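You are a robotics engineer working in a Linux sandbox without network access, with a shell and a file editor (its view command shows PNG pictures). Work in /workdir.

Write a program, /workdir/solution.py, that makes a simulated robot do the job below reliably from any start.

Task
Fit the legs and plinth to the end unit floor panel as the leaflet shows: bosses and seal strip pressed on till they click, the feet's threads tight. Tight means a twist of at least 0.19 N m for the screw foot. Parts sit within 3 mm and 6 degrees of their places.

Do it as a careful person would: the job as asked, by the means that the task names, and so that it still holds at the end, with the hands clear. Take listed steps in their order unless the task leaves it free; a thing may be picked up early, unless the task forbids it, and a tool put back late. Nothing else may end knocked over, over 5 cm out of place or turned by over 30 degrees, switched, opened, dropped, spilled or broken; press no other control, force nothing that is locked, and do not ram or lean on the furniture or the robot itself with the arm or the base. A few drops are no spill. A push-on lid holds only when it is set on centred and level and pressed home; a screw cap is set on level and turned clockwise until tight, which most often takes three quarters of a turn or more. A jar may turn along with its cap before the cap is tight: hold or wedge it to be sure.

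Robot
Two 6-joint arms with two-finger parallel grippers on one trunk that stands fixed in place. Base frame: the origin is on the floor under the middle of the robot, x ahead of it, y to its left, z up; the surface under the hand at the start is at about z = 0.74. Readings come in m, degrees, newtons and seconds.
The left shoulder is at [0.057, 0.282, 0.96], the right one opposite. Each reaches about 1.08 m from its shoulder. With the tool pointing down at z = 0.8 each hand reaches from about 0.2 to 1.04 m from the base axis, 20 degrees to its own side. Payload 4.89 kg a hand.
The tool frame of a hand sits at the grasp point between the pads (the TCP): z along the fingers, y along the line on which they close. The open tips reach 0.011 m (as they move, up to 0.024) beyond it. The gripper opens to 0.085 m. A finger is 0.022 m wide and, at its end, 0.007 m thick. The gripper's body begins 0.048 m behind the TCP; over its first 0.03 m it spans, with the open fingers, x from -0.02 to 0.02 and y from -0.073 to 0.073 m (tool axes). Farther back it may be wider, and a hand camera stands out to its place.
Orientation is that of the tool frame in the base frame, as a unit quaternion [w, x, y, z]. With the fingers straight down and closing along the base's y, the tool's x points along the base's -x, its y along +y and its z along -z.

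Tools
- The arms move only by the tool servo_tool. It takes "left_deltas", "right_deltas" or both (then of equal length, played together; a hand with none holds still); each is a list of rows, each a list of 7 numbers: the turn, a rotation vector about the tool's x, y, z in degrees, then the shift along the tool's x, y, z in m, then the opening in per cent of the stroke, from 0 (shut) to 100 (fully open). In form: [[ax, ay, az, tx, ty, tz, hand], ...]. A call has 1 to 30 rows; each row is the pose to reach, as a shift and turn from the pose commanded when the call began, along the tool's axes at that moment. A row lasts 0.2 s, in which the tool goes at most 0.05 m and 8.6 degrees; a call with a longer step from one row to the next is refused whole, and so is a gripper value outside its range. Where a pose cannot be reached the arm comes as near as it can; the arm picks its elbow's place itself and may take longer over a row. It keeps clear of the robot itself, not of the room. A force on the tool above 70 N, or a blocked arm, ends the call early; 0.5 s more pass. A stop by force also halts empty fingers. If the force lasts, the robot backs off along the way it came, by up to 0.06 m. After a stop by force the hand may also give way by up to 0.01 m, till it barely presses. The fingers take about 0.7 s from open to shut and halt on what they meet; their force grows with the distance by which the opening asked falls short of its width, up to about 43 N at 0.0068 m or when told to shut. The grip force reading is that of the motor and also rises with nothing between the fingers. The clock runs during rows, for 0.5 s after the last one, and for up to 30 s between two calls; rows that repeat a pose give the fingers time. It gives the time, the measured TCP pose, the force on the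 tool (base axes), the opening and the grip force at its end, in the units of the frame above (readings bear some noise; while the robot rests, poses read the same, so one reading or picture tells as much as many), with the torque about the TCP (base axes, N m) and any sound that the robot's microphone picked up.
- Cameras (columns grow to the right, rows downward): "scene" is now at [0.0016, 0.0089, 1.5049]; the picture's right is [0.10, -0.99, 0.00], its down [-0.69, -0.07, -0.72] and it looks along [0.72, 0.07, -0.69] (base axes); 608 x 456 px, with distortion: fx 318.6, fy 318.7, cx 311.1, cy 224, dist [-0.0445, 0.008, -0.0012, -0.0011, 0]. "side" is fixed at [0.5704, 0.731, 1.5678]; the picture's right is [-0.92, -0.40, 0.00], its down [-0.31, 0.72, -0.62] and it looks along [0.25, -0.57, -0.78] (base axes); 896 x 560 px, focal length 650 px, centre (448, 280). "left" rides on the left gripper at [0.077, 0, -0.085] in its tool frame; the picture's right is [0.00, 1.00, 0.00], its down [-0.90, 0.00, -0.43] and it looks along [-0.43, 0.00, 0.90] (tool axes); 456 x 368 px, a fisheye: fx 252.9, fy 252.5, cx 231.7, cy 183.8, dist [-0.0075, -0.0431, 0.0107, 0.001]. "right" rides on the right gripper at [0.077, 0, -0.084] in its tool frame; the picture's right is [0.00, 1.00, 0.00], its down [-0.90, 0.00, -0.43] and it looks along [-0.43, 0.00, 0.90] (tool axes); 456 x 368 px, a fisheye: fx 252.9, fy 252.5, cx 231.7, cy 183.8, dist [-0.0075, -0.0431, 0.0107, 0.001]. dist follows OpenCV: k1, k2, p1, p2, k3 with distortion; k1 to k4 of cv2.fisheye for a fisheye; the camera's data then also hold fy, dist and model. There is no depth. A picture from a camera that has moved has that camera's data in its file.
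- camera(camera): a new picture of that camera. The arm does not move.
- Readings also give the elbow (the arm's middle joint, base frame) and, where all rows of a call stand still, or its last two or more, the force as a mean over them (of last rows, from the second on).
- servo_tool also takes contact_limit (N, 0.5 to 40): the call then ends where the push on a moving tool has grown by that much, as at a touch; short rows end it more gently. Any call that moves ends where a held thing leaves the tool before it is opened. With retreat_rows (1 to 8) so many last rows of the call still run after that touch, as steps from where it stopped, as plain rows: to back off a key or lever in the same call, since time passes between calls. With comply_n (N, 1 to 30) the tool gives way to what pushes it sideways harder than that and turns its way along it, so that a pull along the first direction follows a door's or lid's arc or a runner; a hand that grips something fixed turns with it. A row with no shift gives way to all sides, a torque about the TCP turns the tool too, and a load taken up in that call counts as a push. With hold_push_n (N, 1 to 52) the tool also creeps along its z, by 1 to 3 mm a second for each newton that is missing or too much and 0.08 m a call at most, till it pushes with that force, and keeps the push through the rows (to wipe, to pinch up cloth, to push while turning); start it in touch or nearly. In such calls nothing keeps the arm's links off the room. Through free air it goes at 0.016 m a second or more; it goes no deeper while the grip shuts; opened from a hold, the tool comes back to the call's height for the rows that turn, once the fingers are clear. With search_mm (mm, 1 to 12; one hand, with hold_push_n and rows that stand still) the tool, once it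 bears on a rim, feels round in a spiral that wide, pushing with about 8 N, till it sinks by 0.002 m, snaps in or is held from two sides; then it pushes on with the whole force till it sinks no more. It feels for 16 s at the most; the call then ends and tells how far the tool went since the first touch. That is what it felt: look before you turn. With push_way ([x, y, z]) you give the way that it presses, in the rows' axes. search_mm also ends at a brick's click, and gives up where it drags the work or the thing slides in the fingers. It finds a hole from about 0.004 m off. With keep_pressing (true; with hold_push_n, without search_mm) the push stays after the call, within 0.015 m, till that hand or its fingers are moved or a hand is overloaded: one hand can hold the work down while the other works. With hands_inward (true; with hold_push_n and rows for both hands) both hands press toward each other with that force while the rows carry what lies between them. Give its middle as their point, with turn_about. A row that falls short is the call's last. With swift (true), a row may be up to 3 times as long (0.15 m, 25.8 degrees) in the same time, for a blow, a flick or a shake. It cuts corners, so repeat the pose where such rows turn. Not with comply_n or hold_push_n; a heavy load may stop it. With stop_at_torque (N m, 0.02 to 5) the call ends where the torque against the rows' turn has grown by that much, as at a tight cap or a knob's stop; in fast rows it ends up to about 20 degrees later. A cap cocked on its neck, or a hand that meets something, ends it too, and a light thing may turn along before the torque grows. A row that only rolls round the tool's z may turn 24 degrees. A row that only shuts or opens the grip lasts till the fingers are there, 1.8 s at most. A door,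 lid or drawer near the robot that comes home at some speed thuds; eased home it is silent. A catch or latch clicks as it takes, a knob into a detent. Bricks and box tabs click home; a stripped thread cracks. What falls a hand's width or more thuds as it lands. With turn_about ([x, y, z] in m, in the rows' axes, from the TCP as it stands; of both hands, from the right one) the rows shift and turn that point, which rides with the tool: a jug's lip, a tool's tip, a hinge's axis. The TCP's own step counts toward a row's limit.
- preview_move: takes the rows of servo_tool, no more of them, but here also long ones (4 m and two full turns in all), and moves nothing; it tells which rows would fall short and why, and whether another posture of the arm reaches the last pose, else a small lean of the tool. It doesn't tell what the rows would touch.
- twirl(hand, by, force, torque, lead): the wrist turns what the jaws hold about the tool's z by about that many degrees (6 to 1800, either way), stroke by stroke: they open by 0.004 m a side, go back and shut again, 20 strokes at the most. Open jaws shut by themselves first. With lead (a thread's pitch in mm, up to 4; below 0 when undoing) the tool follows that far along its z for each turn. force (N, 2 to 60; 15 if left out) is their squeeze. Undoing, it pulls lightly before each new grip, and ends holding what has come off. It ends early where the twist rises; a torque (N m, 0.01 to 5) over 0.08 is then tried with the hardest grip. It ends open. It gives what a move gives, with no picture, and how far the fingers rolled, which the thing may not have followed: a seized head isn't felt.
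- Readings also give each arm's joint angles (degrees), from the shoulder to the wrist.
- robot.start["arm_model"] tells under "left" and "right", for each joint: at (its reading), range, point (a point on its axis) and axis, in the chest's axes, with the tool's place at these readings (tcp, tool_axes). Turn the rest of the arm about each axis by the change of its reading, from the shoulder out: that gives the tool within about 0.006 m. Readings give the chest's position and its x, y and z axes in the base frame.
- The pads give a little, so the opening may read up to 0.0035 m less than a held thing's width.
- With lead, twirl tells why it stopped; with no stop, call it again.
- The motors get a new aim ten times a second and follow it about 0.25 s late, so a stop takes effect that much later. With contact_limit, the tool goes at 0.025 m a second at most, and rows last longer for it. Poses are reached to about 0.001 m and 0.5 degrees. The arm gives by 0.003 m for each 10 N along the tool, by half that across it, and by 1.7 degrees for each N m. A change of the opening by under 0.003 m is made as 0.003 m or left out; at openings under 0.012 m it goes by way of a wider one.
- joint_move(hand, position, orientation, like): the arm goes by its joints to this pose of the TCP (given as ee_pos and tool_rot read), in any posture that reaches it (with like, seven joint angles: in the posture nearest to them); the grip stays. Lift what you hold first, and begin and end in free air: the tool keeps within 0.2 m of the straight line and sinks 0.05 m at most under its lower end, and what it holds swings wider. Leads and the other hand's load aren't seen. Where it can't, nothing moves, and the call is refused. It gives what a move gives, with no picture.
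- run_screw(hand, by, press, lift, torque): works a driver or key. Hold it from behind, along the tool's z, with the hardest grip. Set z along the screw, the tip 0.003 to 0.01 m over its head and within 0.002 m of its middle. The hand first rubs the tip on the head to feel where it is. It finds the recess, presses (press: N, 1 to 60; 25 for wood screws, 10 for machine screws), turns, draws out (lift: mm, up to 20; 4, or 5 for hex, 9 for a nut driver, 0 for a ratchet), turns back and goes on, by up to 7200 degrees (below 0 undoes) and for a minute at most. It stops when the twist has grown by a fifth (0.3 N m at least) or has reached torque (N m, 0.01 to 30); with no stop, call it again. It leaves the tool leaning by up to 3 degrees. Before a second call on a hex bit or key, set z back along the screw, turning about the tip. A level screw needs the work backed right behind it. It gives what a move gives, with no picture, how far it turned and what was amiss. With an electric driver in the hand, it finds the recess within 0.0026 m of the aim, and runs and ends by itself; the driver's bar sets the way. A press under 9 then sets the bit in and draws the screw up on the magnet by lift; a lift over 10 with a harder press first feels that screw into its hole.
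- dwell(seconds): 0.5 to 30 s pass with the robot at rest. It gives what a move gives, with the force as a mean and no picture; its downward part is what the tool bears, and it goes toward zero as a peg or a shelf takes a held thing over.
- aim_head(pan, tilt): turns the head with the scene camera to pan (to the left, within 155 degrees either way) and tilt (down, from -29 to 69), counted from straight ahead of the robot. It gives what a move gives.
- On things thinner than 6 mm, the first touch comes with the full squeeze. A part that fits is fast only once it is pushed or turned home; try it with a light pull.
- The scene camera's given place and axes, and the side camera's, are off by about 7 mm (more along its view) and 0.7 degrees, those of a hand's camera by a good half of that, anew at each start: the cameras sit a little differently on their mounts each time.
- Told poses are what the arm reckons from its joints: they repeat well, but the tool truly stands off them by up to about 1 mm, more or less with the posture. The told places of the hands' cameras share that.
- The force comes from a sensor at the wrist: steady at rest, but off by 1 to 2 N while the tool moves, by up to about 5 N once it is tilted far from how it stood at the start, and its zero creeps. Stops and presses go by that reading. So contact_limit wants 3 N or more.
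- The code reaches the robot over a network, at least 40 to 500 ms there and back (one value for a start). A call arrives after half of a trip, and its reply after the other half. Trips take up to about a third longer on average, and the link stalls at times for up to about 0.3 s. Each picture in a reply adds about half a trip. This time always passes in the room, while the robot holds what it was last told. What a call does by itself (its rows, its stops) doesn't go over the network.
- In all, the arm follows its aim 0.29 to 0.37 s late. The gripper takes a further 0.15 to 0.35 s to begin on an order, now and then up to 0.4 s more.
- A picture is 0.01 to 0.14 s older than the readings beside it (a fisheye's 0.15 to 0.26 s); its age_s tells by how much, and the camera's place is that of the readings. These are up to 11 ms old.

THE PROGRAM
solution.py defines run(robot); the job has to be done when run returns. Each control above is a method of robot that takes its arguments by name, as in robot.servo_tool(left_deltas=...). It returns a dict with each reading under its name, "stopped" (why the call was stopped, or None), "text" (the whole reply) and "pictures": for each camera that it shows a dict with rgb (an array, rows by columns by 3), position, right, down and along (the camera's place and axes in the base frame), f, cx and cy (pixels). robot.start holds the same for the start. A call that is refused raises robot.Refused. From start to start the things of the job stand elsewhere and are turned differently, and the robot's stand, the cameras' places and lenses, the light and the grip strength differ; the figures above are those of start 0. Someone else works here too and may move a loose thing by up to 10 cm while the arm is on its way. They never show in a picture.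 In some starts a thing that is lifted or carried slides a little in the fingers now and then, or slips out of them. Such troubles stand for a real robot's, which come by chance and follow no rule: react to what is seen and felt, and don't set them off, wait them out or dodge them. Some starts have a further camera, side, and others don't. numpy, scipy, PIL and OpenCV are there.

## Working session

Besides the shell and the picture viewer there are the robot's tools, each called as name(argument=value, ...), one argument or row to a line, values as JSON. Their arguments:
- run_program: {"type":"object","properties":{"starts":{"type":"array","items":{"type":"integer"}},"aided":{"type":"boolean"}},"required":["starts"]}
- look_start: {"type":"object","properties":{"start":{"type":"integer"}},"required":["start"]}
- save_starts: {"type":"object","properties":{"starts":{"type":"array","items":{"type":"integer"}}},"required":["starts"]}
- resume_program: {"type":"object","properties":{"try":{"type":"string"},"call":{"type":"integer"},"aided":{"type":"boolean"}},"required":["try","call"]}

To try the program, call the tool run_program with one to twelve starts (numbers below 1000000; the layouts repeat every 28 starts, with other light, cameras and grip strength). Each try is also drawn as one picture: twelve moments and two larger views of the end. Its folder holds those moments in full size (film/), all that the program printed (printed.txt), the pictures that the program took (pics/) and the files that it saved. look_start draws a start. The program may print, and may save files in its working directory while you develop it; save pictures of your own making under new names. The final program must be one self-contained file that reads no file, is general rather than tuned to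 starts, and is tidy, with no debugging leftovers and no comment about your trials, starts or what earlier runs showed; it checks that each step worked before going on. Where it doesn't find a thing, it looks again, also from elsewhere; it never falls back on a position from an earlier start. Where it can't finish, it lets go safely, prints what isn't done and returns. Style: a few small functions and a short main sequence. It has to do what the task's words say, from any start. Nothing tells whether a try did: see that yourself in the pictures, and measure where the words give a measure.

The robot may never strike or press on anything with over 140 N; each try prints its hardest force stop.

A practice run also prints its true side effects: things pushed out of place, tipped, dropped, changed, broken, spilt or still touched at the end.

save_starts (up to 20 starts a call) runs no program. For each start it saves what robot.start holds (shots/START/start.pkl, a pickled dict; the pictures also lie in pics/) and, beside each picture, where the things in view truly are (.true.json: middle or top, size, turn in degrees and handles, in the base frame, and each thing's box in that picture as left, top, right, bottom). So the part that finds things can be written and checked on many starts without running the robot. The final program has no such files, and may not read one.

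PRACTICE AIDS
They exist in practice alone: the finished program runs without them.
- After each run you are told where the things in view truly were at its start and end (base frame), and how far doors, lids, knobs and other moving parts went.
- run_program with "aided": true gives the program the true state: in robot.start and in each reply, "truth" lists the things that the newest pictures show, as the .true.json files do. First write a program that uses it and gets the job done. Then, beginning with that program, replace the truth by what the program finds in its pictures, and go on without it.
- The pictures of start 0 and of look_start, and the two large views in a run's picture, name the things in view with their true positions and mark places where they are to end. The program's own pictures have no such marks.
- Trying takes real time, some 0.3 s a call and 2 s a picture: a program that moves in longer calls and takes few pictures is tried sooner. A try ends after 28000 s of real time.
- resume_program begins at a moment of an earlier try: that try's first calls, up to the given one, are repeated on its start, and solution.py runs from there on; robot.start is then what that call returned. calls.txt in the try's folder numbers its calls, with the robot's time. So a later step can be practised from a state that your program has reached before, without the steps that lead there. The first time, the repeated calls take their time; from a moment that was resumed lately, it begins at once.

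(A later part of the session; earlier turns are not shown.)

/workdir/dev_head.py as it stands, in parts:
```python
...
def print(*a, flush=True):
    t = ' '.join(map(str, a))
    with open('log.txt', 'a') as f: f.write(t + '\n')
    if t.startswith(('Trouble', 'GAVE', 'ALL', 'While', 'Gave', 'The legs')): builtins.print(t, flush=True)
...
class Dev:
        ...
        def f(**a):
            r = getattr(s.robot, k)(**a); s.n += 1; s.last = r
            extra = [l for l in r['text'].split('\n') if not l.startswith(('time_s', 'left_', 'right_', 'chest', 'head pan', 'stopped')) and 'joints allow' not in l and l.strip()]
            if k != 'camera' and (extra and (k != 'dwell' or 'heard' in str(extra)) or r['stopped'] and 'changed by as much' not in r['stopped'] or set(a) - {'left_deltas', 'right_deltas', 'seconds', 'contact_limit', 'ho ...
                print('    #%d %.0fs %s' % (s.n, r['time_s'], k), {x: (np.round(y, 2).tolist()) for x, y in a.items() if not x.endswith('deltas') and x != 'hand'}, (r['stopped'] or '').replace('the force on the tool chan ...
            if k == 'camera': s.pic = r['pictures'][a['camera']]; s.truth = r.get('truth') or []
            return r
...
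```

```bash
cd /workdir && cat src/k_feet.py src/l_main.py dev_head.py main2.py off.py t_l.py
```

```text
# ---------------------------------------------------------------- screwing the feet in

PITCH, THREAD = 0.003, 0.009
FIRM, TIGHT = 0.5, 0.3  # N m: the twist that a foot is turned to, and the least that will do if the fingers slip
DISC, DISC_OPEN, SHAFT, SHAFT_OPEN = 0.0554, 0.067, 0.0326, 0.0415
NOTCH = 8


def sweep(arm, foot, room, enough=40):
    """The longest run of tool poses, clockwise by NOTCH degrees, through which the arm can turn a foot."""
    best = []
    for grip in pinches(DISC, 0.032, 0.0415, (0, -15, -30, -45, -55)):
        poses = [foot @ turn(Z, -way) @ grip.pose for way in range(0, 360, NOTCH)]
        free = [min(arm.slack(S) for S in (T, shift(z=THREAD) @ T @ shift(z=-BACK_OFF))) > 0.002
                and arm.clearance(T, DISC_OPEN, room) > 0.002 for T in poses]
        for ok, run in itertools.groupby(zip(free * 2, poses * 2), lambda pair: pair[0]):
            best = max(best, [T for _, T in run][:len(poses)] if ok else [], key=len)
        if len(best) >= enough:
            break
    return best


def tube_holds(cell, tube):
    """The arms and tool poses that can hold a tube from the side, all unlike, those with the most room first."""
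    room, found, seen = cell.room(tube), [], list(tube.misses)
    leans = -75, -67, -60, -52, -45, 45, 52, 60, 70
    for arm, lean, height, way in itertools.product(cell.arms, leans, (0.06, 0.075, 0.09), range(0, 360, 4)):
        T = tube.pose @ turn(Z, way) @ shift(z=height) @ DOWN @ turn(Y, lean) @ shift(z=-0.0135)
        gap = slack = min(arm.slack(T), arm.slack(T @ shift(z=-BACK_OFF)))
        for back in (0, 0.025, BACK_OFF):
            if gap > 0.002:
                gap = min(gap, arm.clearance(T @ shift(z=-back), SHAFT_OPEN, room))
        if gap > 0.002:
            found.append((min(gap, 0.015) + 0.03 * min(slack, 0.06) - 1e-5 * lean + 0.01 * height, arm, T))
    for _, arm, T in sorted(found, key=lambda entry: -entry[0]):
        if all(np.abs(as_vector(inv(S) @ T) / ([0.01] * 3 + [6] * 3)).max() > 1 for S in seen):
            seen.append(T)
            yield arm, T


def two_hands(cell, tube, foot):
    """The arm that holds the tube, its pose, and the poses through which the other arm turns the foot."""
    best = None, None, []
    for arm, T in itertools.islice(tube_holds(cell, tube), 80):
        holding = [solid._replace(half=solid.half + 0.006) for solid in arm.solids(T, SHAFT_OPEN)]
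        poses = sweep(cell.other(arm), foot.pose, Room(cell.furniture + cell.others(foot) + holding, cell.clutter), 6)
        if len(poses) > len(best[2]):
            best = arm, T, poses[max(0, len(poses) // 2 - 3):][:6]
        if len(poses) >= 3:
            break
    if len(best[2]) < 2:
        raise Trouble("the hands cannot both get at a leg")
    log("  holder", best[0].name, "lean %d heading %d gap %.1f" % (180 - tilt(best[1]), heading(best[1][:3, 2]), 1000 * best[0].clearance(best[1], SHAFT_OPEN, cell.room(tube))), "turner lean %d n %d" % (180 - tilt(best[2][0]), len(best[2])))
    return best


def reach_leg(cell, arm, tool, opening):
    """Brings the fingers round a leg; returns by how much a look on the way corrected the leg's place."""
    before = cell.panel.pose
    cell.travel(arm, tool @ shift(z=-BACK_OFF), opening)
    sight_assembly(cell, [arm.look()])
    change = cell.panel.pose @ inv(before)
    arm.close_in(change @ tool, opening)
    return change


def squeeze(arm, width):
    arm.fingers(0)
    if abs(arm.opening - width) > 0.004:
        raise Trouble("the leg is not in the fingers of the %s hand" % arm.name)


def hurried(arm, poses, way):
    """The poses of a stroke; an upright hand only rolls, and may do that in fewer rows."""
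    if tilt(poses[0]) < 178:
        return poses[1:]
    angles = np.linspace(0, way * NOTCH * (len(poses) - 1), len(poses) // 3 + 3)
    return [arm.pose @ turn(Z, angle) for angle in angles[1:]]


def leg_part(cell, shape, seat):
    spot = (cell.panel.pose @ seat)[:2, 3]
    return min((part for part in cell.all(shape) if part.fitted), key=lambda part: np.linalg.norm(part.pose[:2, 3] - spot))


def run_down(cell, seat):
    """Turns a foot down its thread with one hand; a push keeps the tube from turning along until the thread ends."""
    foot, end = leg_part(cell, FOOT, seat), shift(z=-THREAD) @ seat
    arm, poses = max(((arm, sweep(arm, cell.panel.pose @ end, cell.room(foot))) for arm in cell.arms), key=lambda pair: len(pair[1]))
    log("  run down", arm.name, len(poses), "lean %d" % (180 - tilt(poses[0])) if poses else "")
    if len(poses) < 4:
        raise Trouble("no hand can turn a foot")
    left = (inv(cell.panel.pose @ end) @ foot.pose)[2, 3]
    cell.rest(cell.other(arm))
    change = reach_leg(cell, arm, shift(z=left) @ poses[0], DISC_OPEN)
    notches = int((left / PITCH + 0.25) * 360 / NOTCH)
    while notches > 0:
        stroke = [change @ shift(z=left) @ T for T in poses[:notches + 1]]
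        arm.play(stroke[:1])
        squeeze(arm, DISC)
        arm.press(22, hurried(arm, stroke, 1))
        arm.press(1, [arm.pose] * 3)
        log("    left %.1f sank %.1f" % (1000 * left, 1000 * (stroke[0] - arm.pose)[2, 3]), arm.force)
        arm.fingers(DISC_OPEN)
        notches -= len(stroke) - 1
        left = max(0, left - PITCH * (len(stroke) - 1) * NOTCH / 360)
        foot.pose = cell.panel.pose @ shift(z=left) @ end
        if notches > 0:
            arm.play(hurried(arm, stroke[::-1], -1))
    arm.withdraw()


def wring(holder, turner, axis, degrees):
    """Turns a foot in small steps until both hands feel it firm; returns the twist after each step."""
    squeeze(turner, DISC)
    start, zeros = turner.pose, (turner.twist(axis), holder.twist(axis))
    twists, angle = [0], 0
    while angle < degrees and twists[-1] < FIRM:
        angle = min(degrees, angle + (2 if twists[-1] > 0.12 else 4))
        turner.play([shift(*axis) @ turn(Z, -angle) @ shift(*-axis) @ start] * 2)
        twists.append(min(turner.twist(axis) - zeros[0], zeros[1] - holder.twist(axis)))
        log("      %d %.2f %.2f" % (angle, turner.twist(axis) - zeros[0], zeros[1] - holder.twist(axis)), turner.force)
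    turner.fingers(DISC_OPEN)
    return twists[1:]


def tighten(cell, seat):
    """One hand holds the tube while the other turns the foot tight."""
    tube, foot = leg_part(cell, TUBE, seat), leg_part(cell, FOOT, seat)
    holder, hold, poses = two_hands(cell, tube, foot)
    turner = cell.other(holder)
    tube.misses.append(hold)
    cell.rest(turner)
    change = reach_leg(cell, holder, hold, SHAFT_OPEN)
    squeeze(holder, SHAFT)
    change = reach_leg(cell, turner, change @ poses[0], DISC_OPEN) @ change
    for stroke in range(15):
        twists = wring(holder, turner, foot.pose[:3, 3], NOTCH * (len(poses) - 1))
        log("    wrung", true_leg(cell, turner, foot))
        if twists[-1] >= FIRM or stroke > 0 and np.median(twists) >= TIGHT:
            break
        turner.line(change @ poses[0])
    else:
        raise Trouble("a foot does not come tight")
    turner.withdraw()
    cell.rest(turner)
    holder.withdraw()


# ---------------------------------------------------------------- the job

def clear_hands(cell):
    """Puts back what a hand still holds, and draws both hands out."""
    hold = cell.hold
    if hold and hold.firm and not hold.part.fitted:
        try:
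            clear = max(hold.pose[2, 3], hold.clear_height)
            hold.move(shift(z=clear - hold.pose[2, 3]) @ hold.pose, step=0.01)
            set_down(cell, hold, hold.home)
        except Trouble as trouble:
            print("While putting back:", trouble)
    cell.hold = None
    for arm in sorted(cell.arms, key=lambda arm: -arm.pose[2, 3]):
        arm.withdraw()


def attempt(cell, step, *arguments):
    """Does a step. If it fails, the hands are cleared, the table is looked over anew, and it is tried again."""
    for aside in (None, 0.02, -0.02, 0, 0.04):
        try:
            if aside is not None:
                clear_hands(cell)
                survey(cell, aside)
            return step(cell, *arguments)
        except Trouble as trouble:
            print("Trouble:", trouble)
            last = trouble
    raise last


def find_kit(cell):
    for aside in (0, 0.03):
        if len(cell.parts) < sum(KIT.values()):
            survey(cell, aside)
    if not cell.all(BOARD):
        raise Trouble("the plinth board was not found")


def steps():
    """The job in the leaflet's order: what is done, by which function, and with what."""
    yield "find the parts", find_kit
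    for shape in ORDER:
        if shape is TUBE:
            yield from (("lay the %s ready" % late.name, choose, late, seats(late)[0]) for late in (STRIP, GRILLE))
        for number, seat in enumerate(seats(shape), 1):
            name = shape.name + (" %d" % number if KIT[shape] > 1 else "")
            yield "fit " + name, fit_part, shape, seat
            if shape is FOOT:
                yield "screw in " + name, run_down, seat
                yield "tighten " + name, tighten, seat
    yield "centre the plinth", centre_board


def run(robot):
    cell, todo = Cell(robot), list(steps())
    try:
        while todo:
            attempt(cell, *todo[0][1:])
            todo.pop(0)
        print("The legs and the plinth are fitted.")
    except Trouble as trouble:
        print("Gave up, as %s. Not done: %s." % (trouble, ", ".join(step[0] for step in todo)))
    try:
        clear_hands(cell)
        for arm in cell.arms:
            cell.rest(arm)
    except Trouble as trouble:
        print("While clearing the hands:", trouble)
import pickle, os, time, base64
np.set_printoptions(suppress=True, precision=4, linewidth=200)
import builtins
def print(*a, flush=True):
    t = ' '.join(map(str, a))
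    with open('log.txt', 'a') as f: f.write(t + '\n')
    if t.startswith(('Trouble', 'GAVE', 'ALL', 'While', 'Gave', 'The legs')): builtins.print(t, flush=True)
def log(*a):
    print(*['[%s]' % ' '.join('%.1f' % v for v in x) if isinstance(x, np.ndarray) else '%.4f' % x if isinstance(x, float) else x for x in a], flush=True)
class Dev:
    def __init__(s, robot, n=0): s.robot, s.n, s.start, s.Refused, s.last = robot, n, robot.start, robot.Refused, robot.start; s.truth = robot.start.get('truth') or []
    def __getattr__(s, k):
        def f(**a):
            r = getattr(s.robot, k)(**a); s.n += 1; s.last = r
            extra = [l for l in r['text'].split('\n') if not l.startswith(('time_s', 'left_', 'right_', 'chest', 'head pan', 'stopped')) and 'joints allow' not in l and l.strip()]
            if k != 'camera' and (extra and (k != 'dwell' or 'heard' in str(extra)) or r['stopped'] and 'changed by as much' not in r['stopped'] or set(a) - {'left_deltas', 'right_deltas', 'seconds', 'contact_limit', 'hold_push_n', 'push_way'}):
                print('    #%d %.0fs %s' % (s.n, r['time_s'], k), {x: (np.round(y, 2).tolist()) for x, y in a.items() if not x.endswith('deltas') and x != 'hand'}, (r['stopped'] or '').replace('the force on the tool changed by as much as was asked; the commanded pose now lies on the row'+chr(39)+'s line, as far along as the tool got', 'TOUCH'), ' / '.join(extra)[:400], flush=True)
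            if k == 'camera': s.pic = r['pictures'][a['camera']]; s.truth = r.get('truth') or []
            return r
        return f
SHAPES = {s.name: s for s in KIT}
def save(cell, label, step=0):
    dev = cell.arms[0].robot
    st = dict(n=dev.n, step=step, parts=[{**vars(p), 'shape': p.shape.name} for p in cell.parts], furniture=[tuple(s) for s in cell.furniture], clutter=cell.clutter,
              arms=[(a.mount, a.asked) for a in cell.arms], model=dev.start['arm_model'], readings={k: v for k, v in cell.readings.items() if k not in ('pictures', 'truth')})
    pickle.dump(st, open('state_%d.pkl' % dev.n, 'wb')); print('== saved', label, 'step', step, 'call', dev.n, 't', cell.readings['time_s'], flush=True)
def restore(robot):
    if 'STATE' not in globals(): return Cell(Dev(robot)), 0
    st = pickle.loads(base64.b64decode(STATE)); dev = Dev(robot, st['n'])
    dev.start = {**st['readings'], **robot.start, 'arm_model': st['model']}
    cell = Cell(dev); cell.furniture = [Solid(*s) for s in st['furniture']]; cell.clutter = st['clutter'] or cell.clutter
    for d in st['parts']:
        p = Part(SHAPES[d['shape']], d['pose']); vars(p).update({k: v for k, v in d.items() if k != 'shape'}); cell.parts.append(p)
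    for a, (m, asked) in zip(cell.arms, st['arms']): a.mount, a.asked = m, asked
    return cell, st.get('step', 0)
def mm(T): return as_vector(T)*[1e3,1e3,1e3,1,1,1]
def truth(cell, *names):
    for t in cell.arms[0].robot.last.get('truth') or []:
        if any(n in t['name'] for n in names) and np.linalg.norm(np.array(t['centre'])[:2]-cell.panel.pose[:2,3])<0.17: print('      true', t['name'], t['centre'], 'yaw', t['yaw'], 'tilt', t['tilt'])

def keep(kind, view, **data):
    """dev: store a picture with what was believed about it"""
    global KEPT
    KEPT = globals().get('KEPT', 0) + 1
    lens = {k: v for k, v in view.lens.items() if k != 'rgb'}
    png = cv2.imencode('.png', np.asarray(view.lens['rgb'])[:, :, ::-1])[1].tobytes()
    pickle.dump(dict(kind=kind, lens=lens, png=png, mount=view.mount, blockers=[tuple(b) for b in view.blockers], **data), open('k%03d_%s.pkl' % (KEPT, kind), 'wb'))
    return KEPT
def dump(cell): return [(p.shape.name, p.pose.copy(), p.fitted) for p in cell.parts]
TRUE_NAMES = {PANEL: 'floor panel', BOSS: 'boss', TUBE: 'tube', FOOT: 'foot', RING: 'ring', BOARD: 'board', GRILLE: 'grille', STRIP: 'strip'}
def true_of(cell, shape, pose):
    """dev: true centre minus believed centre (mm), yaw error, true tilt"""
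    c = apply(pose, (shape.points.min(0) + shape.points.max(0)) / 2)
    ts = [t for t in cell.arms[0].robot.truth if TRUE_NAMES[shape] in t['name']]
    if not ts: return ''
    t = min(ts, key=lambda t: np.linalg.norm(t['centre'] - c)); d = 1000 * (t['centre'] - c)
    if np.linalg.norm(d) > 40: return '| true none'
    return '| true %s %s tilt %d/%d' % (d.round(1), 'yaw %.0f' % ((t['yaw'] + 90 - heading(pose[:3, 0]) + 90) % 180 - 90) if shape.period else '', t['tilt'], tilt(pose))
def true_leg(cell, arm, foot):
    arm.robot.camera(camera=arm.name)
    return [(t['name'][-4:], (1000 * (t['centre'] - foot.pose[:3, 3])).round(1).tolist(), t['yaw'], t['tilt']) for t in arm.robot.truth if np.linalg.norm(np.array(t['centre'])[:2] - foot.pose[:2, 3]) < 0.02]
def after(cell, part, arm):
    v = arm.look(); p, s = fit(part.shape, part.pose, [v], [.002, .002, .002, 1, 1, 4], others=cell.others(part))
    return 'k%d %.2f %s %s t=%.0f' % (keep('after', v, parts=dump(cell), index=cell.parts.index(part), pose=p), s, mm(inv(part.pose) @ p).round(1), true_of(cell, part.shape, part.pose), cell.readings['time_s'])
def run(robot):
    cell, first = restore(robot); todo = list(steps())
    try:
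        for i in range(globals().get('FIRST', first), globals().get('LAST', len(todo))):
            attempt(cell, *todo[i][1:]); save(cell, todo[i][0], i + 1)
        print("ALL DONE")
    except Trouble as trouble:
        print("GAVE UP", trouble)
    clear_hands(cell)
    for arm in cell.arms: cell.rest(arm)
import json,glob,sys
for f in sorted(glob.glob('/workdir/src/[a-z]_*.py')): exec(compile(open(f).read(),f,'exec'))
def loadp(path):
    p=json.load(open(path.replace('.png','.json'))); p['rgb']=cv2.imread(path)[:,:,::-1].copy(); return p
def loadv(path,mount,opening=0.085):
    p=loadp(path); v=View(p,mount); v.name=path
    if p.get('model')=='fisheye': v.blockers=placed(v.told@inv(CAMERA),hand_solids(opening))
    return v
def overlay(v,items,scale=2,crop=True,gam=0.7):
    im=(255*(np.asarray(v.lens['rgb'])[:,:,::-1]/255.)**gam).astype(np.uint8)
    im=cv2.resize(im,None,fx=scale,fy=scale,interpolation=cv2.INTER_CUBIC); al=[]
    for sh,T in items:
        _,uv,_=v.contour(sh,T); al.append(uv)
        for u in (uv+0.5)*scale-0.5: cv2.circle(im,(int(round(u[0])),int(round(u[1]))),1,(0,0,255),-1)
    al=np.vstack(al)
    if crop and len(al):
        lo=np.maximum((al.min(0)-12)*scale,0).astype(int); hi=((al.max(0)+12)*scale).astype(int); im=im[lo[1]:hi[1],lo[0]:hi[0]]
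    return im
from mont import mont
def shapefit(fn,par,poses,views,pspread,mounts=None,reaches=(6,4,3,2,2,2),step=0.002,fixed=(),mspread=(0.004,)*3+(0.5,)*3):
    """offline: fit shape parameters, several poses and (optionally) camera mounts"""
    names=[k for k in par if k not in fixed]; hs=list(mounts or [])
    sp=np.r_[[0.003]*len(names),np.tile(pspread,len(poses)),np.tile(mspread,len(hs))]; x=np.zeros(len(sp))
    def unpack(x):
        p=dict(par); p.update({k:par[k]+x[i] for i,k in enumerate(names)}); o=len(names)
        Ts=[shift(*T[:3,3])@nudge(x[o+6*i:o+6*i+6])@shift(*-T[:3,3])@T for i,T in enumerate(poses)]; o+=6*len(poses)
        return p,Ts,{h:mounts[h]@nudge(x[o+6*i:o+6*i+6]) for i,h in enumerate(hs)}
    for reach in reaches:
        p,Ts,Ms=unpack(x); sh=Shape(*fn(p),step=step); R=[];E=[];W=[]
        alt=[unpack(x+d) for d in np.diag(sp*1e-3)]; ash=[Shape(*fn(a[0])) for a in alt]
        for v in views:
            h=v.name.split('_')[-1][:-4]
            if h in Ms: v.mount=Ms[h]
            for j,T in enumerate(Ts):
              for k,s in enumerate(sh.drawn):
                one=Shape(sh.solids,step=step); one.drawn=[s]
                pts,uv,n=v.contour(one,T)
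                if len(pts)<2: continue
                e,c=v.edges(uv,n,reach); loc=apply(inv(s.pose),pts)/(s.half+1e-12); cols=[]
                for a,b in zip(alt,ash):
                    q=apply(a[1][j]@b.drawn[k].pose,loc*(b.drawn[k].half+1e-12))
                    cols.append(((v.pixels(apply(inv(v.told@a[2].get(h,v.mount)),q))-uv)*n).sum(1)*1e3)
                R.append(np.column_stack(cols));E.append(e);W.append(c)
        J,e,c=np.vstack(R),np.concatenate(E),np.concatenate(W); st=np.zeros(len(x))
        for width in (reach,0.5*reach,0.3*reach,0.3*reach):
            w=c**2/(1+((e-J@st)/width)**2)**2
            st=np.linalg.solve(J.T@(w[:,None]*J)+np.eye(len(x)),J.T@(w*e)-x/sp)
        x=x+st*sp
    p,Ts,Ms=unpack(x); print('med|e|',np.median(np.abs(e-J@st)).round(2),len(e),{k:round(float(v)*1000,1) for k,v in p.items()})
    for T in Ts: print('   ',np.round(T[:3,3],4),np.round(as_vector(T)[3:],2))
    for h in Ms:
        print('   mount',h,np.round(as_vector(Ms[h])*[1e3,1e3,1e3,1,1,1],2))
    for v in views:
        h=v.name.split('_')[-1][:-4]
        if h in Ms: v.mount=Ms[h]
    return Shape(*fn(p)),Ts,Ms
def multifit(mk,par,items,reaches=(5,4,3,2,2,2),fixed=()):
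    """items: (view, pose, spread(6, in pose's own frame)); shared shape parameters"""
    names=[k for k in par if k not in fixed]; n=len(names); sp=np.r_[[.002]*n,np.concatenate([i[2] for i in items])]; x=np.zeros(len(sp))
    def P(x): return {**par,**{k:par[k]+x[i] for i,k in enumerate(names)}}
    for reach in reaches:
        sh=mk(P(x)); ash=[mk(P(x+d)) for d in np.diag(sp*1e-3)[:n]]; R=[];E=[];W=[]
        for j,(vw,T0,_) in enumerate(items):
            o=n+6*j; T=T0@nudge(x[o:o+6])
            for k,s in enumerate(sh.drawn):
                keep=sh.drawn; sh.drawn=[s]; pts,uv,nr=vw.contour(sh,T); sh.drawn=keep
                if len(pts)<2: continue
                e,c=vw.edges(uv,nr,reach); loc=apply(inv(s.pose),pts)/(s.half+1e-12); J=np.zeros((len(pts),len(x)))
                for i,b in enumerate(ash): J[:,i]=((vw.project(apply(T@b.drawn[k].pose,loc*(b.drawn[k].half+1e-12)))-uv)*nr).sum(1)*1e3
                for i in range(6): J[:,o+i]=((vw.project(apply(T0@nudge(x[o:o+6]+np.eye(6)[i]*sp[o+i]*1e-3),pts))-uv)*nr).sum(1)*1e3
                R.append(J);E.append(e);W.append(c)
        J,e,c=np.vstack(R),np.concatenate(E),np.concatenate(W); st=np.zeros(len(x))
        for width in (reach,.5*reach,.3*reach,.3*reach):
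            w=c**2/(1+((e-J@st)/width)**2)**2; st=np.linalg.solve(J.T@(w[:,None]*J)+np.eye(len(x)),J.T@(w*e)-x/sp)
        x=x+st*sp
    print('med',np.median(np.abs(e-J@st)).round(2),{k:round(float(a)*1000,2) for k,a in P(x).items()})
    print((x[n:].reshape(-1,6)*[1e3,1e3,1e3,1,1,1]).round(2))
    return mk(P(x)),[it[1]@nudge(x[n+6*j:n+6*j+6]) for j,it in enumerate(items)]
import pickle
SHAPES={s.name:s for s in KIT}
def loadk(path):
    d=pickle.load(open(path,'rb')); lens=dict(d['lens'],rgb=cv2.imdecode(np.frombuffer(d['png'],np.uint8),1)[:,:,::-1].copy())
    d['view']=View(lens,d['mount'],[Solid(*b) for b in d['blockers']]); d['view'].name=path; ps=[]
    for n,T,f in d.get('parts',()): p=Part(SHAPES[n],T); p.fitted=f; ps.append(p)
    d['parts']=ps; d['part']=ps[d['index']] if 'index' in d else None
    return d
def mm(T): return (as_vector(T)*[1e3,1e3,1e3,1,1,1]).round(2)
np.set_printoptions(suppress=True, precision=4, linewidth=200)
def statecell(path,n=0):
    from mock import Mock
    st=pickle.load(open(path,'rb')); r=Mock(n); r.start={**r.start,**st['readings'],'arm_model':st['model']}; r.d=dict(r.start)
    cell=Cell(r); cell.furniture=[Solid(*s) for s in st['furniture']]; cell.clutter=st['clutter']
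    for d in st['parts']:
        p=Part(SHAPES[d['shape']],d['pose']); vars(p).update({k:v for k,v in d.items() if k!='shape'}); cell.parts.append(p)
    for a,(m,asked) in zip(cell.arms,st['arms']): a.mount,a.asked=m,asked
    return cell
def log(*a): pass
from off import *
ims=[]
for a in sys.argv[1:]:
    r,k=a.split(':'); d=loadk(glob.glob('runs/*_start%s/k%03d_*.pkl'%(r,int(k)))[-1]); v=d['view']
    im=overlay(v,[(d['part'].shape,d['nominal'] if 'nominal' in d else d['pose'])],scale=2,crop=False)
    ims.append(im[200:736,190:720])
while len(ims)%3: ims.append(ims[0]*0)
cv2.imwrite('v/a.png',np.vstack([np.hstack(ims[i:i+3]) for i in range(0,len(ims),3)]))
```

```bash
cd /workdir && ls runs | tail -15; grep -n -v "^   aim\|touch\|#[0-9]" runs/030_start103/log.txt | cut -c1-230 | sed -n 1,400p | tail -75
```

```text
029_start69
029_start70
029_start71
030_start101
030_start102
030_start103
030_start104
030_start105
030_start107
030_start108
030_start109
030_start110
030_start111
030_start84
030_start91
105:  found False []
106:  found False []
107:  found False []
108:k34 reach peg ring right cost 10.8 lean 0 score 0.77 moved [0.6 0.5 0.1 -0.0 -0.0 0.2] at [644.3 -230.5 740.5] | true [-1.5  0.1  0.5] yaw 0 tilt 0/0
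109:  width 0.0416 off [-0.4 0.1 0.0] [-0.1 0.2 0.5]
110:  k35 held 0.67 [0.3 0.1 0.0 -0.0 -0.2 0.2] | true [-0.7 -1.1  1.3] yaw 0 tilt 0/0
111:  set down at -0.1803 [0.1 0.0 1.5]
112:k36 reach peg ring left cost 5.3 lean 44 score 0.83 moved [-0.5 -0.2 0.1 0.0 -0.0 0.4] at [732.7 157.9 758.7] | true [ 0.4 -0.5  0.3] yaw -0 tilt 0/0
113:  width 0.0656 off [0.3 0.1 -0.5] [-2.1 1.1 -1.2]
114:  k37 held 0.78 [-0.5 0.2 -0.0 -0.1 0.9 0.5] | true [-0.1  1.   1.2] yaw 1 tilt 0/0
115:  k38 assembly 0.86 [-0.4 -0.1 -0.1 0.0 0.0 0.1] | true [ 0.1  0.4 -0.4] yaw 0 tilt 0/0
121:  after k39 0.74 [ 0.9 -0.3 -1.1  0.7  0.3  2.9] | true [0.4 1.4 1.5] yaw 0 tilt 0/0 t=573
122:== saved fit peg ring 1 step 12 call 295 t 574.6
123:Trouble: no peg ring was found that a hand can bring to its place
124:panel still there? 0.85 [0.4 -0.0 0.1 -0.0 -0.0 -0.1]
125:  still there? plinth board 0.69
126:  still there? screw foot 0.73
127:  still there? screw foot 0.73
128:  still there? screw foot 0.75
129:  still there? screw foot 0.74
130:  still there? seal strip 0.78
131:  still there? vent grille 0.73
132:  found True []
133:  found True []
134:  found True []
135:  found False []
136:  found False []
137:  found False []
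138:Trouble: no peg ring was found that a hand can bring to its place
139:panel still there? 0.69 [-0.3 -0.2 0.0 0.0 -0.0 0.0]
140:  still there? plinth board 0.71
141:  still there? screw foot 0.76
142:  still there? screw foot 0.74
143:  still there? screw foot 0.76
144:  still there? screw foot 0.74
145:  still there? seal strip 0.79
146:  still there? vent grille 0.76
147:  found True []
148:  found True []
149:  found True []
150:  found False []
151:  found False []
152:  found False []
153:Trouble: no peg ring was found that a hand can bring to its place
154:panel still there? 0.76 [-0.3 -0.5 0.0 0.0 -0.0 -0.0]
155:  still there? plinth board 0.69
156:  still there? screw foot 0.76
157:  still there? screw foot 0.75
158:  still there? screw foot 0.77
159:  still there? screw foot 0.72
160:  still there? seal strip 0.78
161:  still there? vent grille 0.68
162:  found True []
163:  found True []
164:  found True []
165:  found False []
166:  found False []
167:  found False []
168:Trouble: no peg ring was found that a hand can bring to its place
169:panel still there? 0.90 [0.2 -0.2 0.0 0.0 -0.0 0.0]
170:  still there? plinth board 0.70
171:  still there? screw foot 0.73
172:  still there? screw foot 0.72
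173:  still there? screw foot 0.74
174:  still there? screw foot 0.72
175:  still there? seal strip 0.76
176:  still there? vent grille 0.68
177:  found True []
178:  found True []
179:  found True []
180:  found False []
181:  found False []
182:  found False []
183:Trouble: no peg ring was found that a hand can bring to its place
184:GAVE UP no peg ring was found that a hand can bring to its place
```

```bash
cd /workdir && grep -v "^   aim\|    touch\|TOUCH" runs/030_start102/log.txt | cut -c1-230 | head -150
```

```text
  found True [('plinth board', np.float64(0.67), [0.982, -0.05, 0.746], 0)]
  found True [('leg tube', np.float64(0.74), [0.625, 0.362, 0.74], 0), ('leg boss', np.float64(0.79), [0.854, 0.367, 0.758], 0), ('screw foot', np.float64(0.73), [0.769, -0.165, 0.74], 0), ('screw foot', np.float64(0.74), [0.831, 
  found True [('seal strip', np.float64(0.82), [0.637, 0.072, 0.74], 0), ('vent grille', np.float64(0.67), [0.964, 0.167, 0.74], 0)]
  found False []
  found False []
  found False []
== saved find the parts step 1 call 39 t 79.8
k1 reach leg boss left cost 0.1 lean 0 score 0.71 moved [-0.1 -0.3 0.0 0.0 -0.0 -0.0] at [935.8 282.4 758.0] | true [ 0.2  0.6 -0.3]  tilt 0/0
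  width 0.0415 off [-0.6 0.2 0.2] [0.2 0.0 0.5]
  k2 held 0.71 [-0.1 -0.2 0.0 0.0 -1.2 -0.0] | true [-0.5  0.5  0.5]  tilt 0/1
  k3 assembly 0.95 [0.3 -0.2 0.1 -0.0 -0.0 -0.0] | true [ 0.5  0.8 -0. ] yaw 0 tilt 0/0
    #55 142s servo_tool {'hold_push_n': 30, 'push_way': [-0.02, -0.0, 1.0]}  heard: snap
   home 0 True [0.1 0.3 -4.5] [-6.6 2.7 30.8]
  after k4 0.77 [-1.  -0.3  0.2  0.  -0.5  0. ] | true [-0.1  0.2  0.7]  tilt 0/0 t=149
== saved fit leg boss 1 step 2 call 60 t 148.6
k5 reach leg boss left cost 0.3 lean 10 score 0.69 moved [0.1 -0.1 0.0 0.0 -0.0 -0.0] at [854.0 366.7 757.8] | true [ 0.   0.3 -0. ]  tilt 0/0
  width 0.0405 off [-0.3 0.2 0.0] [-0.5 -0.2 1.2]
  k6 held 0.76 [-0.5 -0.2 -0.0 -0.3 -0.9 0.1] | true [-0.3  1.   0.3]  tilt 0/0
  k7 assembly 0.85 [0.0 -0.3 0.0 0.0 0.0 0.0] | true [-0.5  1.1 -0.1] yaw 0 tilt 0/0
  k8 held 0.44 [1.5 -0.2 0.0 0.3 7.7 -0.0] | true [ 1.1  0.6 -1.1]  tilt 0/7
    SLID? 0.46 [-0.3 0.0 3.1 0.3 8.2 -0.1] | true [-1.   1.1  1.7]  tilt 0/8
    SLID? 0.59 [2.2 -0.0 2.3 0.3 2.8 -0.1] | true [-0.4  1.   1.3]  tilt 0/2
    SLID? 0.64 [3.6 -0.1 2.0 0.1 -0.7 0.0] | true [-0.3  1.   1.2]  tilt 0/0
  k9 assembly 0.88 [-0.5 0.1 0.3 0.0 -0.0 0.1] | true [ 0.   1.  -0.3] yaw 0 tilt 0/0
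    #98 211s servo_tool {'hold_push_n': 30, 'push_way': [0.15, -0.0, 0.99]}  heard: snap
   home 0 True [0.1 -0.2 -1.6] [-7.3 4.9 30.9]
  after k10 0.78 [-0.7 -0.2  0.3  0.1 -0.1 -0. ] | true [0.6 0.2 0.5]  tilt 0/0 t=217
== saved fit leg boss 2 step 3 call 103 t 217.3
k11 reach leg boss left cost 4.5 lean 25 score 0.60 moved [-0.1 1.1 0.0 0.0 0.0 -3.9] at [974.2 422.3 752.3] | true [ 0.3 -0.8  0.4]  tilt 26/26
  width 0.0422 off [-0.5 0.2 -0.3] [-0.6 0.4 1.0]
  k12 held 0.60 [-1.6 -0.1 -0.0 -0.0 0.6 0.1] | true [-1.5 -0.2 -0.6]  tilt 0/0
    SLID? 0.61 [0.3 0.1 -2.3 -0.1 0.5 0.1] | true [ 1.1  0.9 -0.7]  tilt 0/0
  k13 assembly 0.77 [0.7 0.7 0.2 0.0 0.0 0.1] | true [-0.7  0.3 -0.5] yaw 0 tilt 0/0
    #121 258s servo_tool {'hold_push_n': 30, 'push_way': [0.77, 0.01, 0.64]}  heard: snap
   home 0 True [0.2 0.2 -1.7] [-3.4 3.9 29.6]
  after k14 0.58 [-2.3 -0.  -0.   0.2 -1.7 -0. ] | true [-0.1  0.1  0.2]  tilt 0/0 t=264
== saved fit leg boss 3 step 4 call 126 t 264.1
k15 reach leg boss left cost 8.2 lean 24 score 0.62 moved [0.1 1.2 0.0 0.0 0.0 0.1] at [777.5 421.7 752.2] | true [ 0.2 -1.1  0.5]  tilt 26/25
  width 0.0405 off [0.5 1.1 0.1] [-0.3 -0.1 0.5]
  k16 held 0.46 [0.5 -0.1 0.0 -0.2 0.8 0.4] | true [ 4.5 -1.1 -8.3]  tilt 18/1
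  k17 assembly 0.82 [-0.7 0.0 0.4 0.0 -0.0 -0.1] | true [ 1.   0.3 -0.9] yaw 0 tilt 0/0
  k18 held 0.51 [-0.2 -0.1 0.0 0.1 0.0 -0.1] | true [ 3.8 -0.6 -8.3]  tilt 14/0
  k19 assembly 0.80 [0.0 0.1 0.2 0.0 -0.0 0.0] | true [ 1.   0.2 -1. ] yaw 0 tilt 0/0
  k20 held 0.52 [0.3 0.0 -0.0 0.2 -0.1 -0.3] | true [ 2.4 -0.1 -7.5]  tilt 10/0
  k21 assembly 0.82 [0.0 -0.1 0.0 0.0 -0.0 0.0] | true [ 0.9  0.3 -1.1] yaw 0 tilt 0/0
Trouble: the leg boss does not go in
  k22 held 0.44 [-0.4 -0.2 -0.0 0.5 -2.0 -0.5] | true [-0.3 -1.7 -7.9]  tilt 14/23
    SLID? 0.44 [0.7 -0.1 -2.3 -0.3 -0.6 0.4] | true [-0.2  0.8 -9.6]  tilt 14/25
    SLID? 0.46 [1.9 -0.0 4.4 0.0 -1.6 -0.0] | true [ 0.  -1.3 -3. ]  tilt 14/24
    SLID? 0.48 [-0.3 0.0 -1.2 -0.4 -0.3 0.4] | true [ 0.1 -0.3 -9.1]  tilt 14/25
  set down at 11.5958 [-0.9 0.2 1.9]
panel still there? 0.82 [0.1 -0.6 -0.5 0.0 0.0 -0.0]
  still there? plinth board 0.66
  still there? leg tube 0.69
  still there? screw foot 0.69
  still there? screw foot 0.73
  still there? leg tube 0.77
  still there? leg tube 0.74
  still there? screw foot 0.71
  still there? leg tube 0.79
  still there? peg ring 0.74
  still there? screw foot 0.73
  still there? leg boss 0.67
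  still there? peg ring 0.74
  still there? seal strip 0.85
  still there? vent grille 0.68
  found True []
  found True []
  found True []
  found False []
  found False []
  found False []
k23 reach leg boss left cost 6.7 lean 24 score 0.62 moved [0.0 1.2 0.0 0.0 0.0 -0.7] at [774.8 424.7 752.2] | true [-0.1 -0.2  0.6]  tilt 26/25
  width 0.0405 off [0.1 0.1 -0.8] [-0.2 -0.1 0.8]
  k24 held 0.55 [-0.5 0.2 0.0 -0.6 0.6 0.6] | true [-1.6  0.6 -1.5]  tilt 6/1
  k25 assembly 0.84 [0.3 0.1 0.9 0.0 -0.0 0.1] | true [ 0.4  0.6 -0.9] yaw 0 tilt 0/0
    #356 669s servo_tool {'hold_push_n': 30, 'push_way': [0.77, 0.01, 0.63]}  heard: snap
   home 0 True [2.3 -0.5 -4.2] [1.8 2.3 30.3]
  after k26 0.58 [0.7 0.1 0.  0.1 0.4 0. ] | true [-0.1  0.2  0.1]  tilt 0/0 t=675
== saved fit leg boss 4 step 5 call 361 t 675.1
== saved lay the seal strip ready step 6 call 361 t 675.1
== saved lay the vent grille ready step 7 call 361 t 675.1
k27 reach leg tube left cost 0.0 lean 0 score 0.81 moved [-0.2 0.0 0.0 0.0 -0.0 -0.0] at [683.4 282.4 739.8] | true [0.6 0.6 0.2]  tilt 0/0
  width 0.0326 off [0.2 -0.1 0.2] [0.0 -0.2 0.1]
  k28 held 0.82 [-0.3 -0.2 -0.0 -0.2 -0.0 0.0] | true [-0.3  0.2  0.4]  tilt 1/0
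  k29 assembly 0.82 [-0.3 -0.6 -0.5 -0.0 0.0 -0.2] | true [-0.3  1.2 -0.4] yaw 0 tilt 0/0
   home 0 False [1.1 -0.4 -0.2] [-0.8 0.4 13.9]
  after k30 0.79 [-1.1  0.1  0.   0.1  0.1  0. ] | true [ 0.   0.8 -0.6]  tilt 0/0 t=716
== saved fit leg tube 1 step 8 call 383 t 718.5
k31 reach leg tube left cost 0.1 lean 9 score 0.75 moved [-0.2 0.0 0.0 -0.0 -0.0 0.0] at [624.5 361.6 740.1] | true [ 0.4  0.4 -0.1]  tilt 0/0
  width 0.0323 off [0.3 0.2 0.4] [-0.1 -0.1 0.9]
  k32 held 0.80 [1.1 -0.5 0.0 0.2 -1.0 0.0] | true [ 0.9  1.1 -0.5]  tilt 1/0
  k33 assembly 0.83 [-0.4 0.1 -0.1 0.0 -0.0 0.0] | true [ 0.1  1.1 -0.3] yaw 0 tilt 0/0
   home 0 False [0.3 -0.0 -0.2] [-1.7 1.1 15.7]
  after k34 0.79 [-0.8  0.8 -0.4  0.1  0.1  0. ] | true [-0.1  1.5 -0.1]  tilt 0/0 t=756
== saved fit leg tube 2 step 9 call 404 t 758.2
k35 reach leg tube left cost 0.0 lean 0 score 0.72 moved [-0.0 0.4 -0.0 0.0 -0.0 -0.0] at [683.5 366.6 739.9] | true [0.5 0.4 0.1]  tilt 0/0
  width 0.0326 off [0.6 0.2 -0.6] [0.5 -0.1 0.2]
  k36 held 0.66 [-1.5 -0.3 0.0 -0.6 2.2 0.0] | true [  1.3   0.3 -14.6]  tilt 1/2
  k37 assembly 0.70 [0.2 -0.1 0.1 0.0 -0.0 0.0] | true [-0.1  1.2 -0.4] yaw 0 tilt 0/0
  k38 held 0.67 [-0.8 -0.0 0.0 0.1 2.3 -0.0] | true [  1.8  -0.  -14.1]  tilt 1/2
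  k39 assembly 0.69 [-0.0 0.3 0.1 0.0 -0.0 0.0] | true [-0.   0.9 -0.5] yaw 0 tilt 0/0
  k40 held 0.62 [-0.4 0.1 0.0 0.1 3.2 -0.0] | true [  1.7  -0.  -14. ]  tilt 0/2
  k41 assembly 0.69 [-0.0 0.0 -0.0 0.0 -0.0 -0.0] | true [-0.   0.9 -0.5] yaw 0 tilt 0/0
Trouble: the leg tube does not go in
  k42 held 0.57 [-1.3 -0.1 0.0 0.3 3.0 -0.0] | true [  1.1   0.4 -16.2]  tilt 0/3
  set down at 34.2879 [0.2 0.1 0.3]
    #578 1024s servo_tool {}  heard: thud
panel still there? 0.83 [-0.2 -0.5 -0.2 -0.0 0.0 0.0]
  still there? plinth board 0.66
  still there? screw foot 0.71
  still there? screw foot 0.74
  still there? leg tube 0.74
  still there? screw foot 0.70
  still there? leg tube 0.25
  still there? peg ring 0.75
  still there? screw foot 0.72
  still there? peg ring 0.74
  still there? seal strip 0.84
  still there? vent grille 0.68
  found True []
  found True []
  found True []
  found False []
  found False []
  found False []
k43 reach leg tube left cost 0.1 lean 0 score 0.80 moved [0.6 0.4 -0.0 0.0 -0.0 -0.0] at [658.2 425.6 740.0] | true [-0.2  0.4 -0. ]  tilt 0/0
  width 0.0323 off [0.6 -0.3 0.2] [-0.3 -0.1 0.5]
  k44 held 0.83 [-0.1 -0.3 0.0 0.4 -0.2 0.0] | true [-0.1  0.5  0.4]  tilt 1/0
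  k45 assembly 0.70 [0.1 0.0 0.2 0.0 0.0 0.0] | true [-0.1  0.9 -0.2] yaw 0 tilt 0/0
   home 0 False [0.9 -0.8 -0.2] [-0.5 -1.1 15.7]
  after k46 0.81 [-1.2  0.5 -0.8 -0.1  0.1  0. ] | true [ 0.2  0.7 -0.4]  tilt 0/0 t=1170
== saved fit leg tube 3 step 10 call 641 t 1172.1
Trouble: no leg tube was found that a hand can bring to its place
panel still there? 0.84 [-0.0 -0.3 -0.1 -0.0 -0.0 -0.0]
  still there? plinth board 0.67
  still there? screw foot 0.70
  still there? screw foot 0.77
  still there? screw foot 0.71
  still there? peg ring 0.76
  still there? screw foot 0.72
  still there? peg ring 0.73
  still there? seal strip 0.85
  still there? vent grille 0.70
  found True []
  found True []
  found True []
  found False []
  found False []
  found False []
```

```bash
cd /workdir && sed -n 70,108p runs/030_start103/log.txt | cut -c1-260; ls runs/030_start103 | head -80; ls runs/030_start103/pics | tail -60 | tr '\n' ' '
```

```text
k25 reach leg tube left cost 0.2 lean 9 score 0.77 moved [0.0 0.5 0.1 -0.0 0.0 -0.0] at [691.6 523.4 740.2] | true [-0.6  0.6 -0.2]  tilt 0/0
  width 0.0328 off [0.5 -0.3 0.5] [0.4 -0.4 0.9]
  k26 held 0.83 [-1.0 0.2 -0.0 -0.2 0.4 0.0] | true [-1.4  0.4 -0.3]  tilt 0/0
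  k27 assembly 0.80 [0.2 0.3 -0.0 -0.0 0.0 -0.0] | true [-0.3 -0.1 -0.8] yaw 0 tilt 0/0
   aim [0.0 0.0]
    touch [0.6 -0.1 -0.2] [-0.6 -0.5 0.9]
   home 0 False [0.6 -0.1 -0.2] [-0.9 0.4 13.9]
  after k28 0.83 [-1.3 -0.6 -0.4 -0.1  0.1  0. ] | true [-1.2 -0.3 -1. ]  tilt 0/0 t=328
== saved fit leg tube 3 step 10 call 181 t 329.2
k29 reach leg tube left cost 0.1 lean 0 score 0.78 moved [0.1 0.6 0.1 -0.0 -0.0 0.0] at [769.4 520.3 740.3] | true [-0.4 -0.3 -0.3]  tilt 0/0
  width 0.0328 off [-0.3 -0.3 -0.0] [0.1 -0.2 0.7]
  k30 held 0.84 [-0.9 0.1 -0.0 0.0 -0.0 0.0] | true [-1.1  0.4 -1. ]  tilt 0/0
  k31 assembly 0.74 [-0.1 -0.2 -0.1 0.0 0.0 0.0] | true [-0.2  0.1 -0.7] yaw 0 tilt 0/0
   aim [0.0 0.0]
    touch [0.1 0.7 -0.2] [0.3 -0.5 1.4]
   home 0 False [0.2 -0.0 -0.2] [0.0 -0.7 13.6]
  after k32 0.82 [-1.1  0.5  0.2 -0.1  0.2  0. ] | true [-0.7  0.9 -0.7]  tilt 0/0 t=362
== saved fit leg tube 4 step 11 call 202 t 362.8
k33 reach peg ring left cost 3.9 lean 44 score 0.77 moved [-1.0 -0.2 0.0 -0.0 -0.0 -0.1] at [737.5 -98.5 740.7] | true [0.9 1.  0.3] yaw 1 tilt 0/0
  width 0.0656 off [-0.1 0.1 -0.4] [-0.6 -0.2 -1.9]
    #211 388s servo_tool {} stopped in row 6 (left hand): the held thing left the tool; the commanded pose is now the measured one 
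Trouble: the left arm was stopped: stopped in row 6 (left hand): the held thing left the tool; the commanded pose is now the measured one
panel still there? 0.85 [-0.1 -0.5 -0.1 0.0 -0.0 -0.0]
  still there? plinth board 0.68
  still there? screw foot 0.73
  still there? screw foot 0.73
  still there? screw foot 0.76
  still there? peg ring 0.00
  still there? screw foot 0.72
  still there? peg ring 0.74
  still there? seal strip 0.75
  still there? vent grille 0.73
  found True []
  found True []
  found True []
  found False []
  found False []
  found False []
k34 reach peg ring right cost 10.8 lean 0 score 0.77 moved [0.6 0.5 0.1 -0.0 -0.0 0.2] at [644.3 -230.5 740.5] | true [-1.5  0.1  0.5] yaw 0 tilt 0/0
calls.txt
film
film.png
k001_hover.pkl
k002_held.pkl
k003_assembly.pkl
k004_after.pkl
k005_hover.pkl
k006_held.pkl
k007_assembly.pkl
k008_after.pkl
k009_hover.pkl
k010_held.pkl
k011_assembly.pkl
k012_after.pkl
k013_hover.pkl
k014_held.pkl
k015_assembly.pkl
k016_after.pkl
k017_hover.pkl
k018_held.pkl
k019_assembly.pkl
k020_after.pkl
k021_hover.pkl
k022_held.pkl
k023_assembly.pkl
k024_after.pkl
k025_hover.pkl
k026_held.pkl
k027_assembly.pkl
k028_after.pkl
k029_hover.pkl
k030_held.pkl
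k031_assembly.pkl
k032_after.pkl
k033_hover.pkl
k034_hover.pkl
k035_held.pkl
k036_hover.pkl
k037_held.pkl
k038_assembly.pkl
k039_after.pkl
log.txt
pics
printed.txt
solution.py
state_117.pkl
state_139.pkl
state_160.pkl
state_181.pkl
state_202.pkl
state_295.pkl
state_39.pkl
state_60.pkl
state_79.pkl
state_98.pkl
398_left.json 398_left.png 403_right.json 403_right.png 406_right.json 406_right.png 409_right.json 409_right.png 412_right.json 412_right.png 415_right.json 415_right.png 419_right.json 419_right.png 423_left.json 423_left.png 426_left.json 426_left.png 429_left.json 429_left.png 432_left.json 432_left.png 435_left.json 435_left.png 438_left.json 438_left.png 442_right.json 442_right.png 446_right.json 446_right.png 449_right.json 449_right.png 452_right.json 452_right.png 455_right.json 455_right.png 459_right.json 459_right.png 463_left.json 463_left.png 466_left.json 466_left.png 469_left.json 469_left.png 472_left.json 472_left.png 475_left.json 475_left.png 478_left.json 478_left.png 482_right.json 482_right.png 485_right.json 485_right.png 489_right.json 489_right.png 492_right.json 492_right.png 495_right.json 495_right.png 
```

```bash
cd /workdir && python3 - <<'E'
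import cv2,glob,numpy as np
fs=sorted(glob.glob('runs/030_start103/pics/*.png'))
fs=[f for f in fs if 212<=int(f.split('/')[-1][:3])<=262]
print([f.split('/')[-1] for f in fs])
ims=[(255*(cv2.imread(f)/255.)**0.8).astype(np.uint8) for f in fs[:12]]
while len(ims)%4: ims.append(ims[0]*0)
cv2.imwrite('v/a.png',np.vstack([np.hstack(ims[i:i+4]) for i in range(0,len(ims),4)]))
E
```

```text
['215_left.png', '222_left.png', '232_left.png', '234_left.png', '237_left.png', '251_right.png', '255_left.png', '258_left.png', '261_left.png']
```

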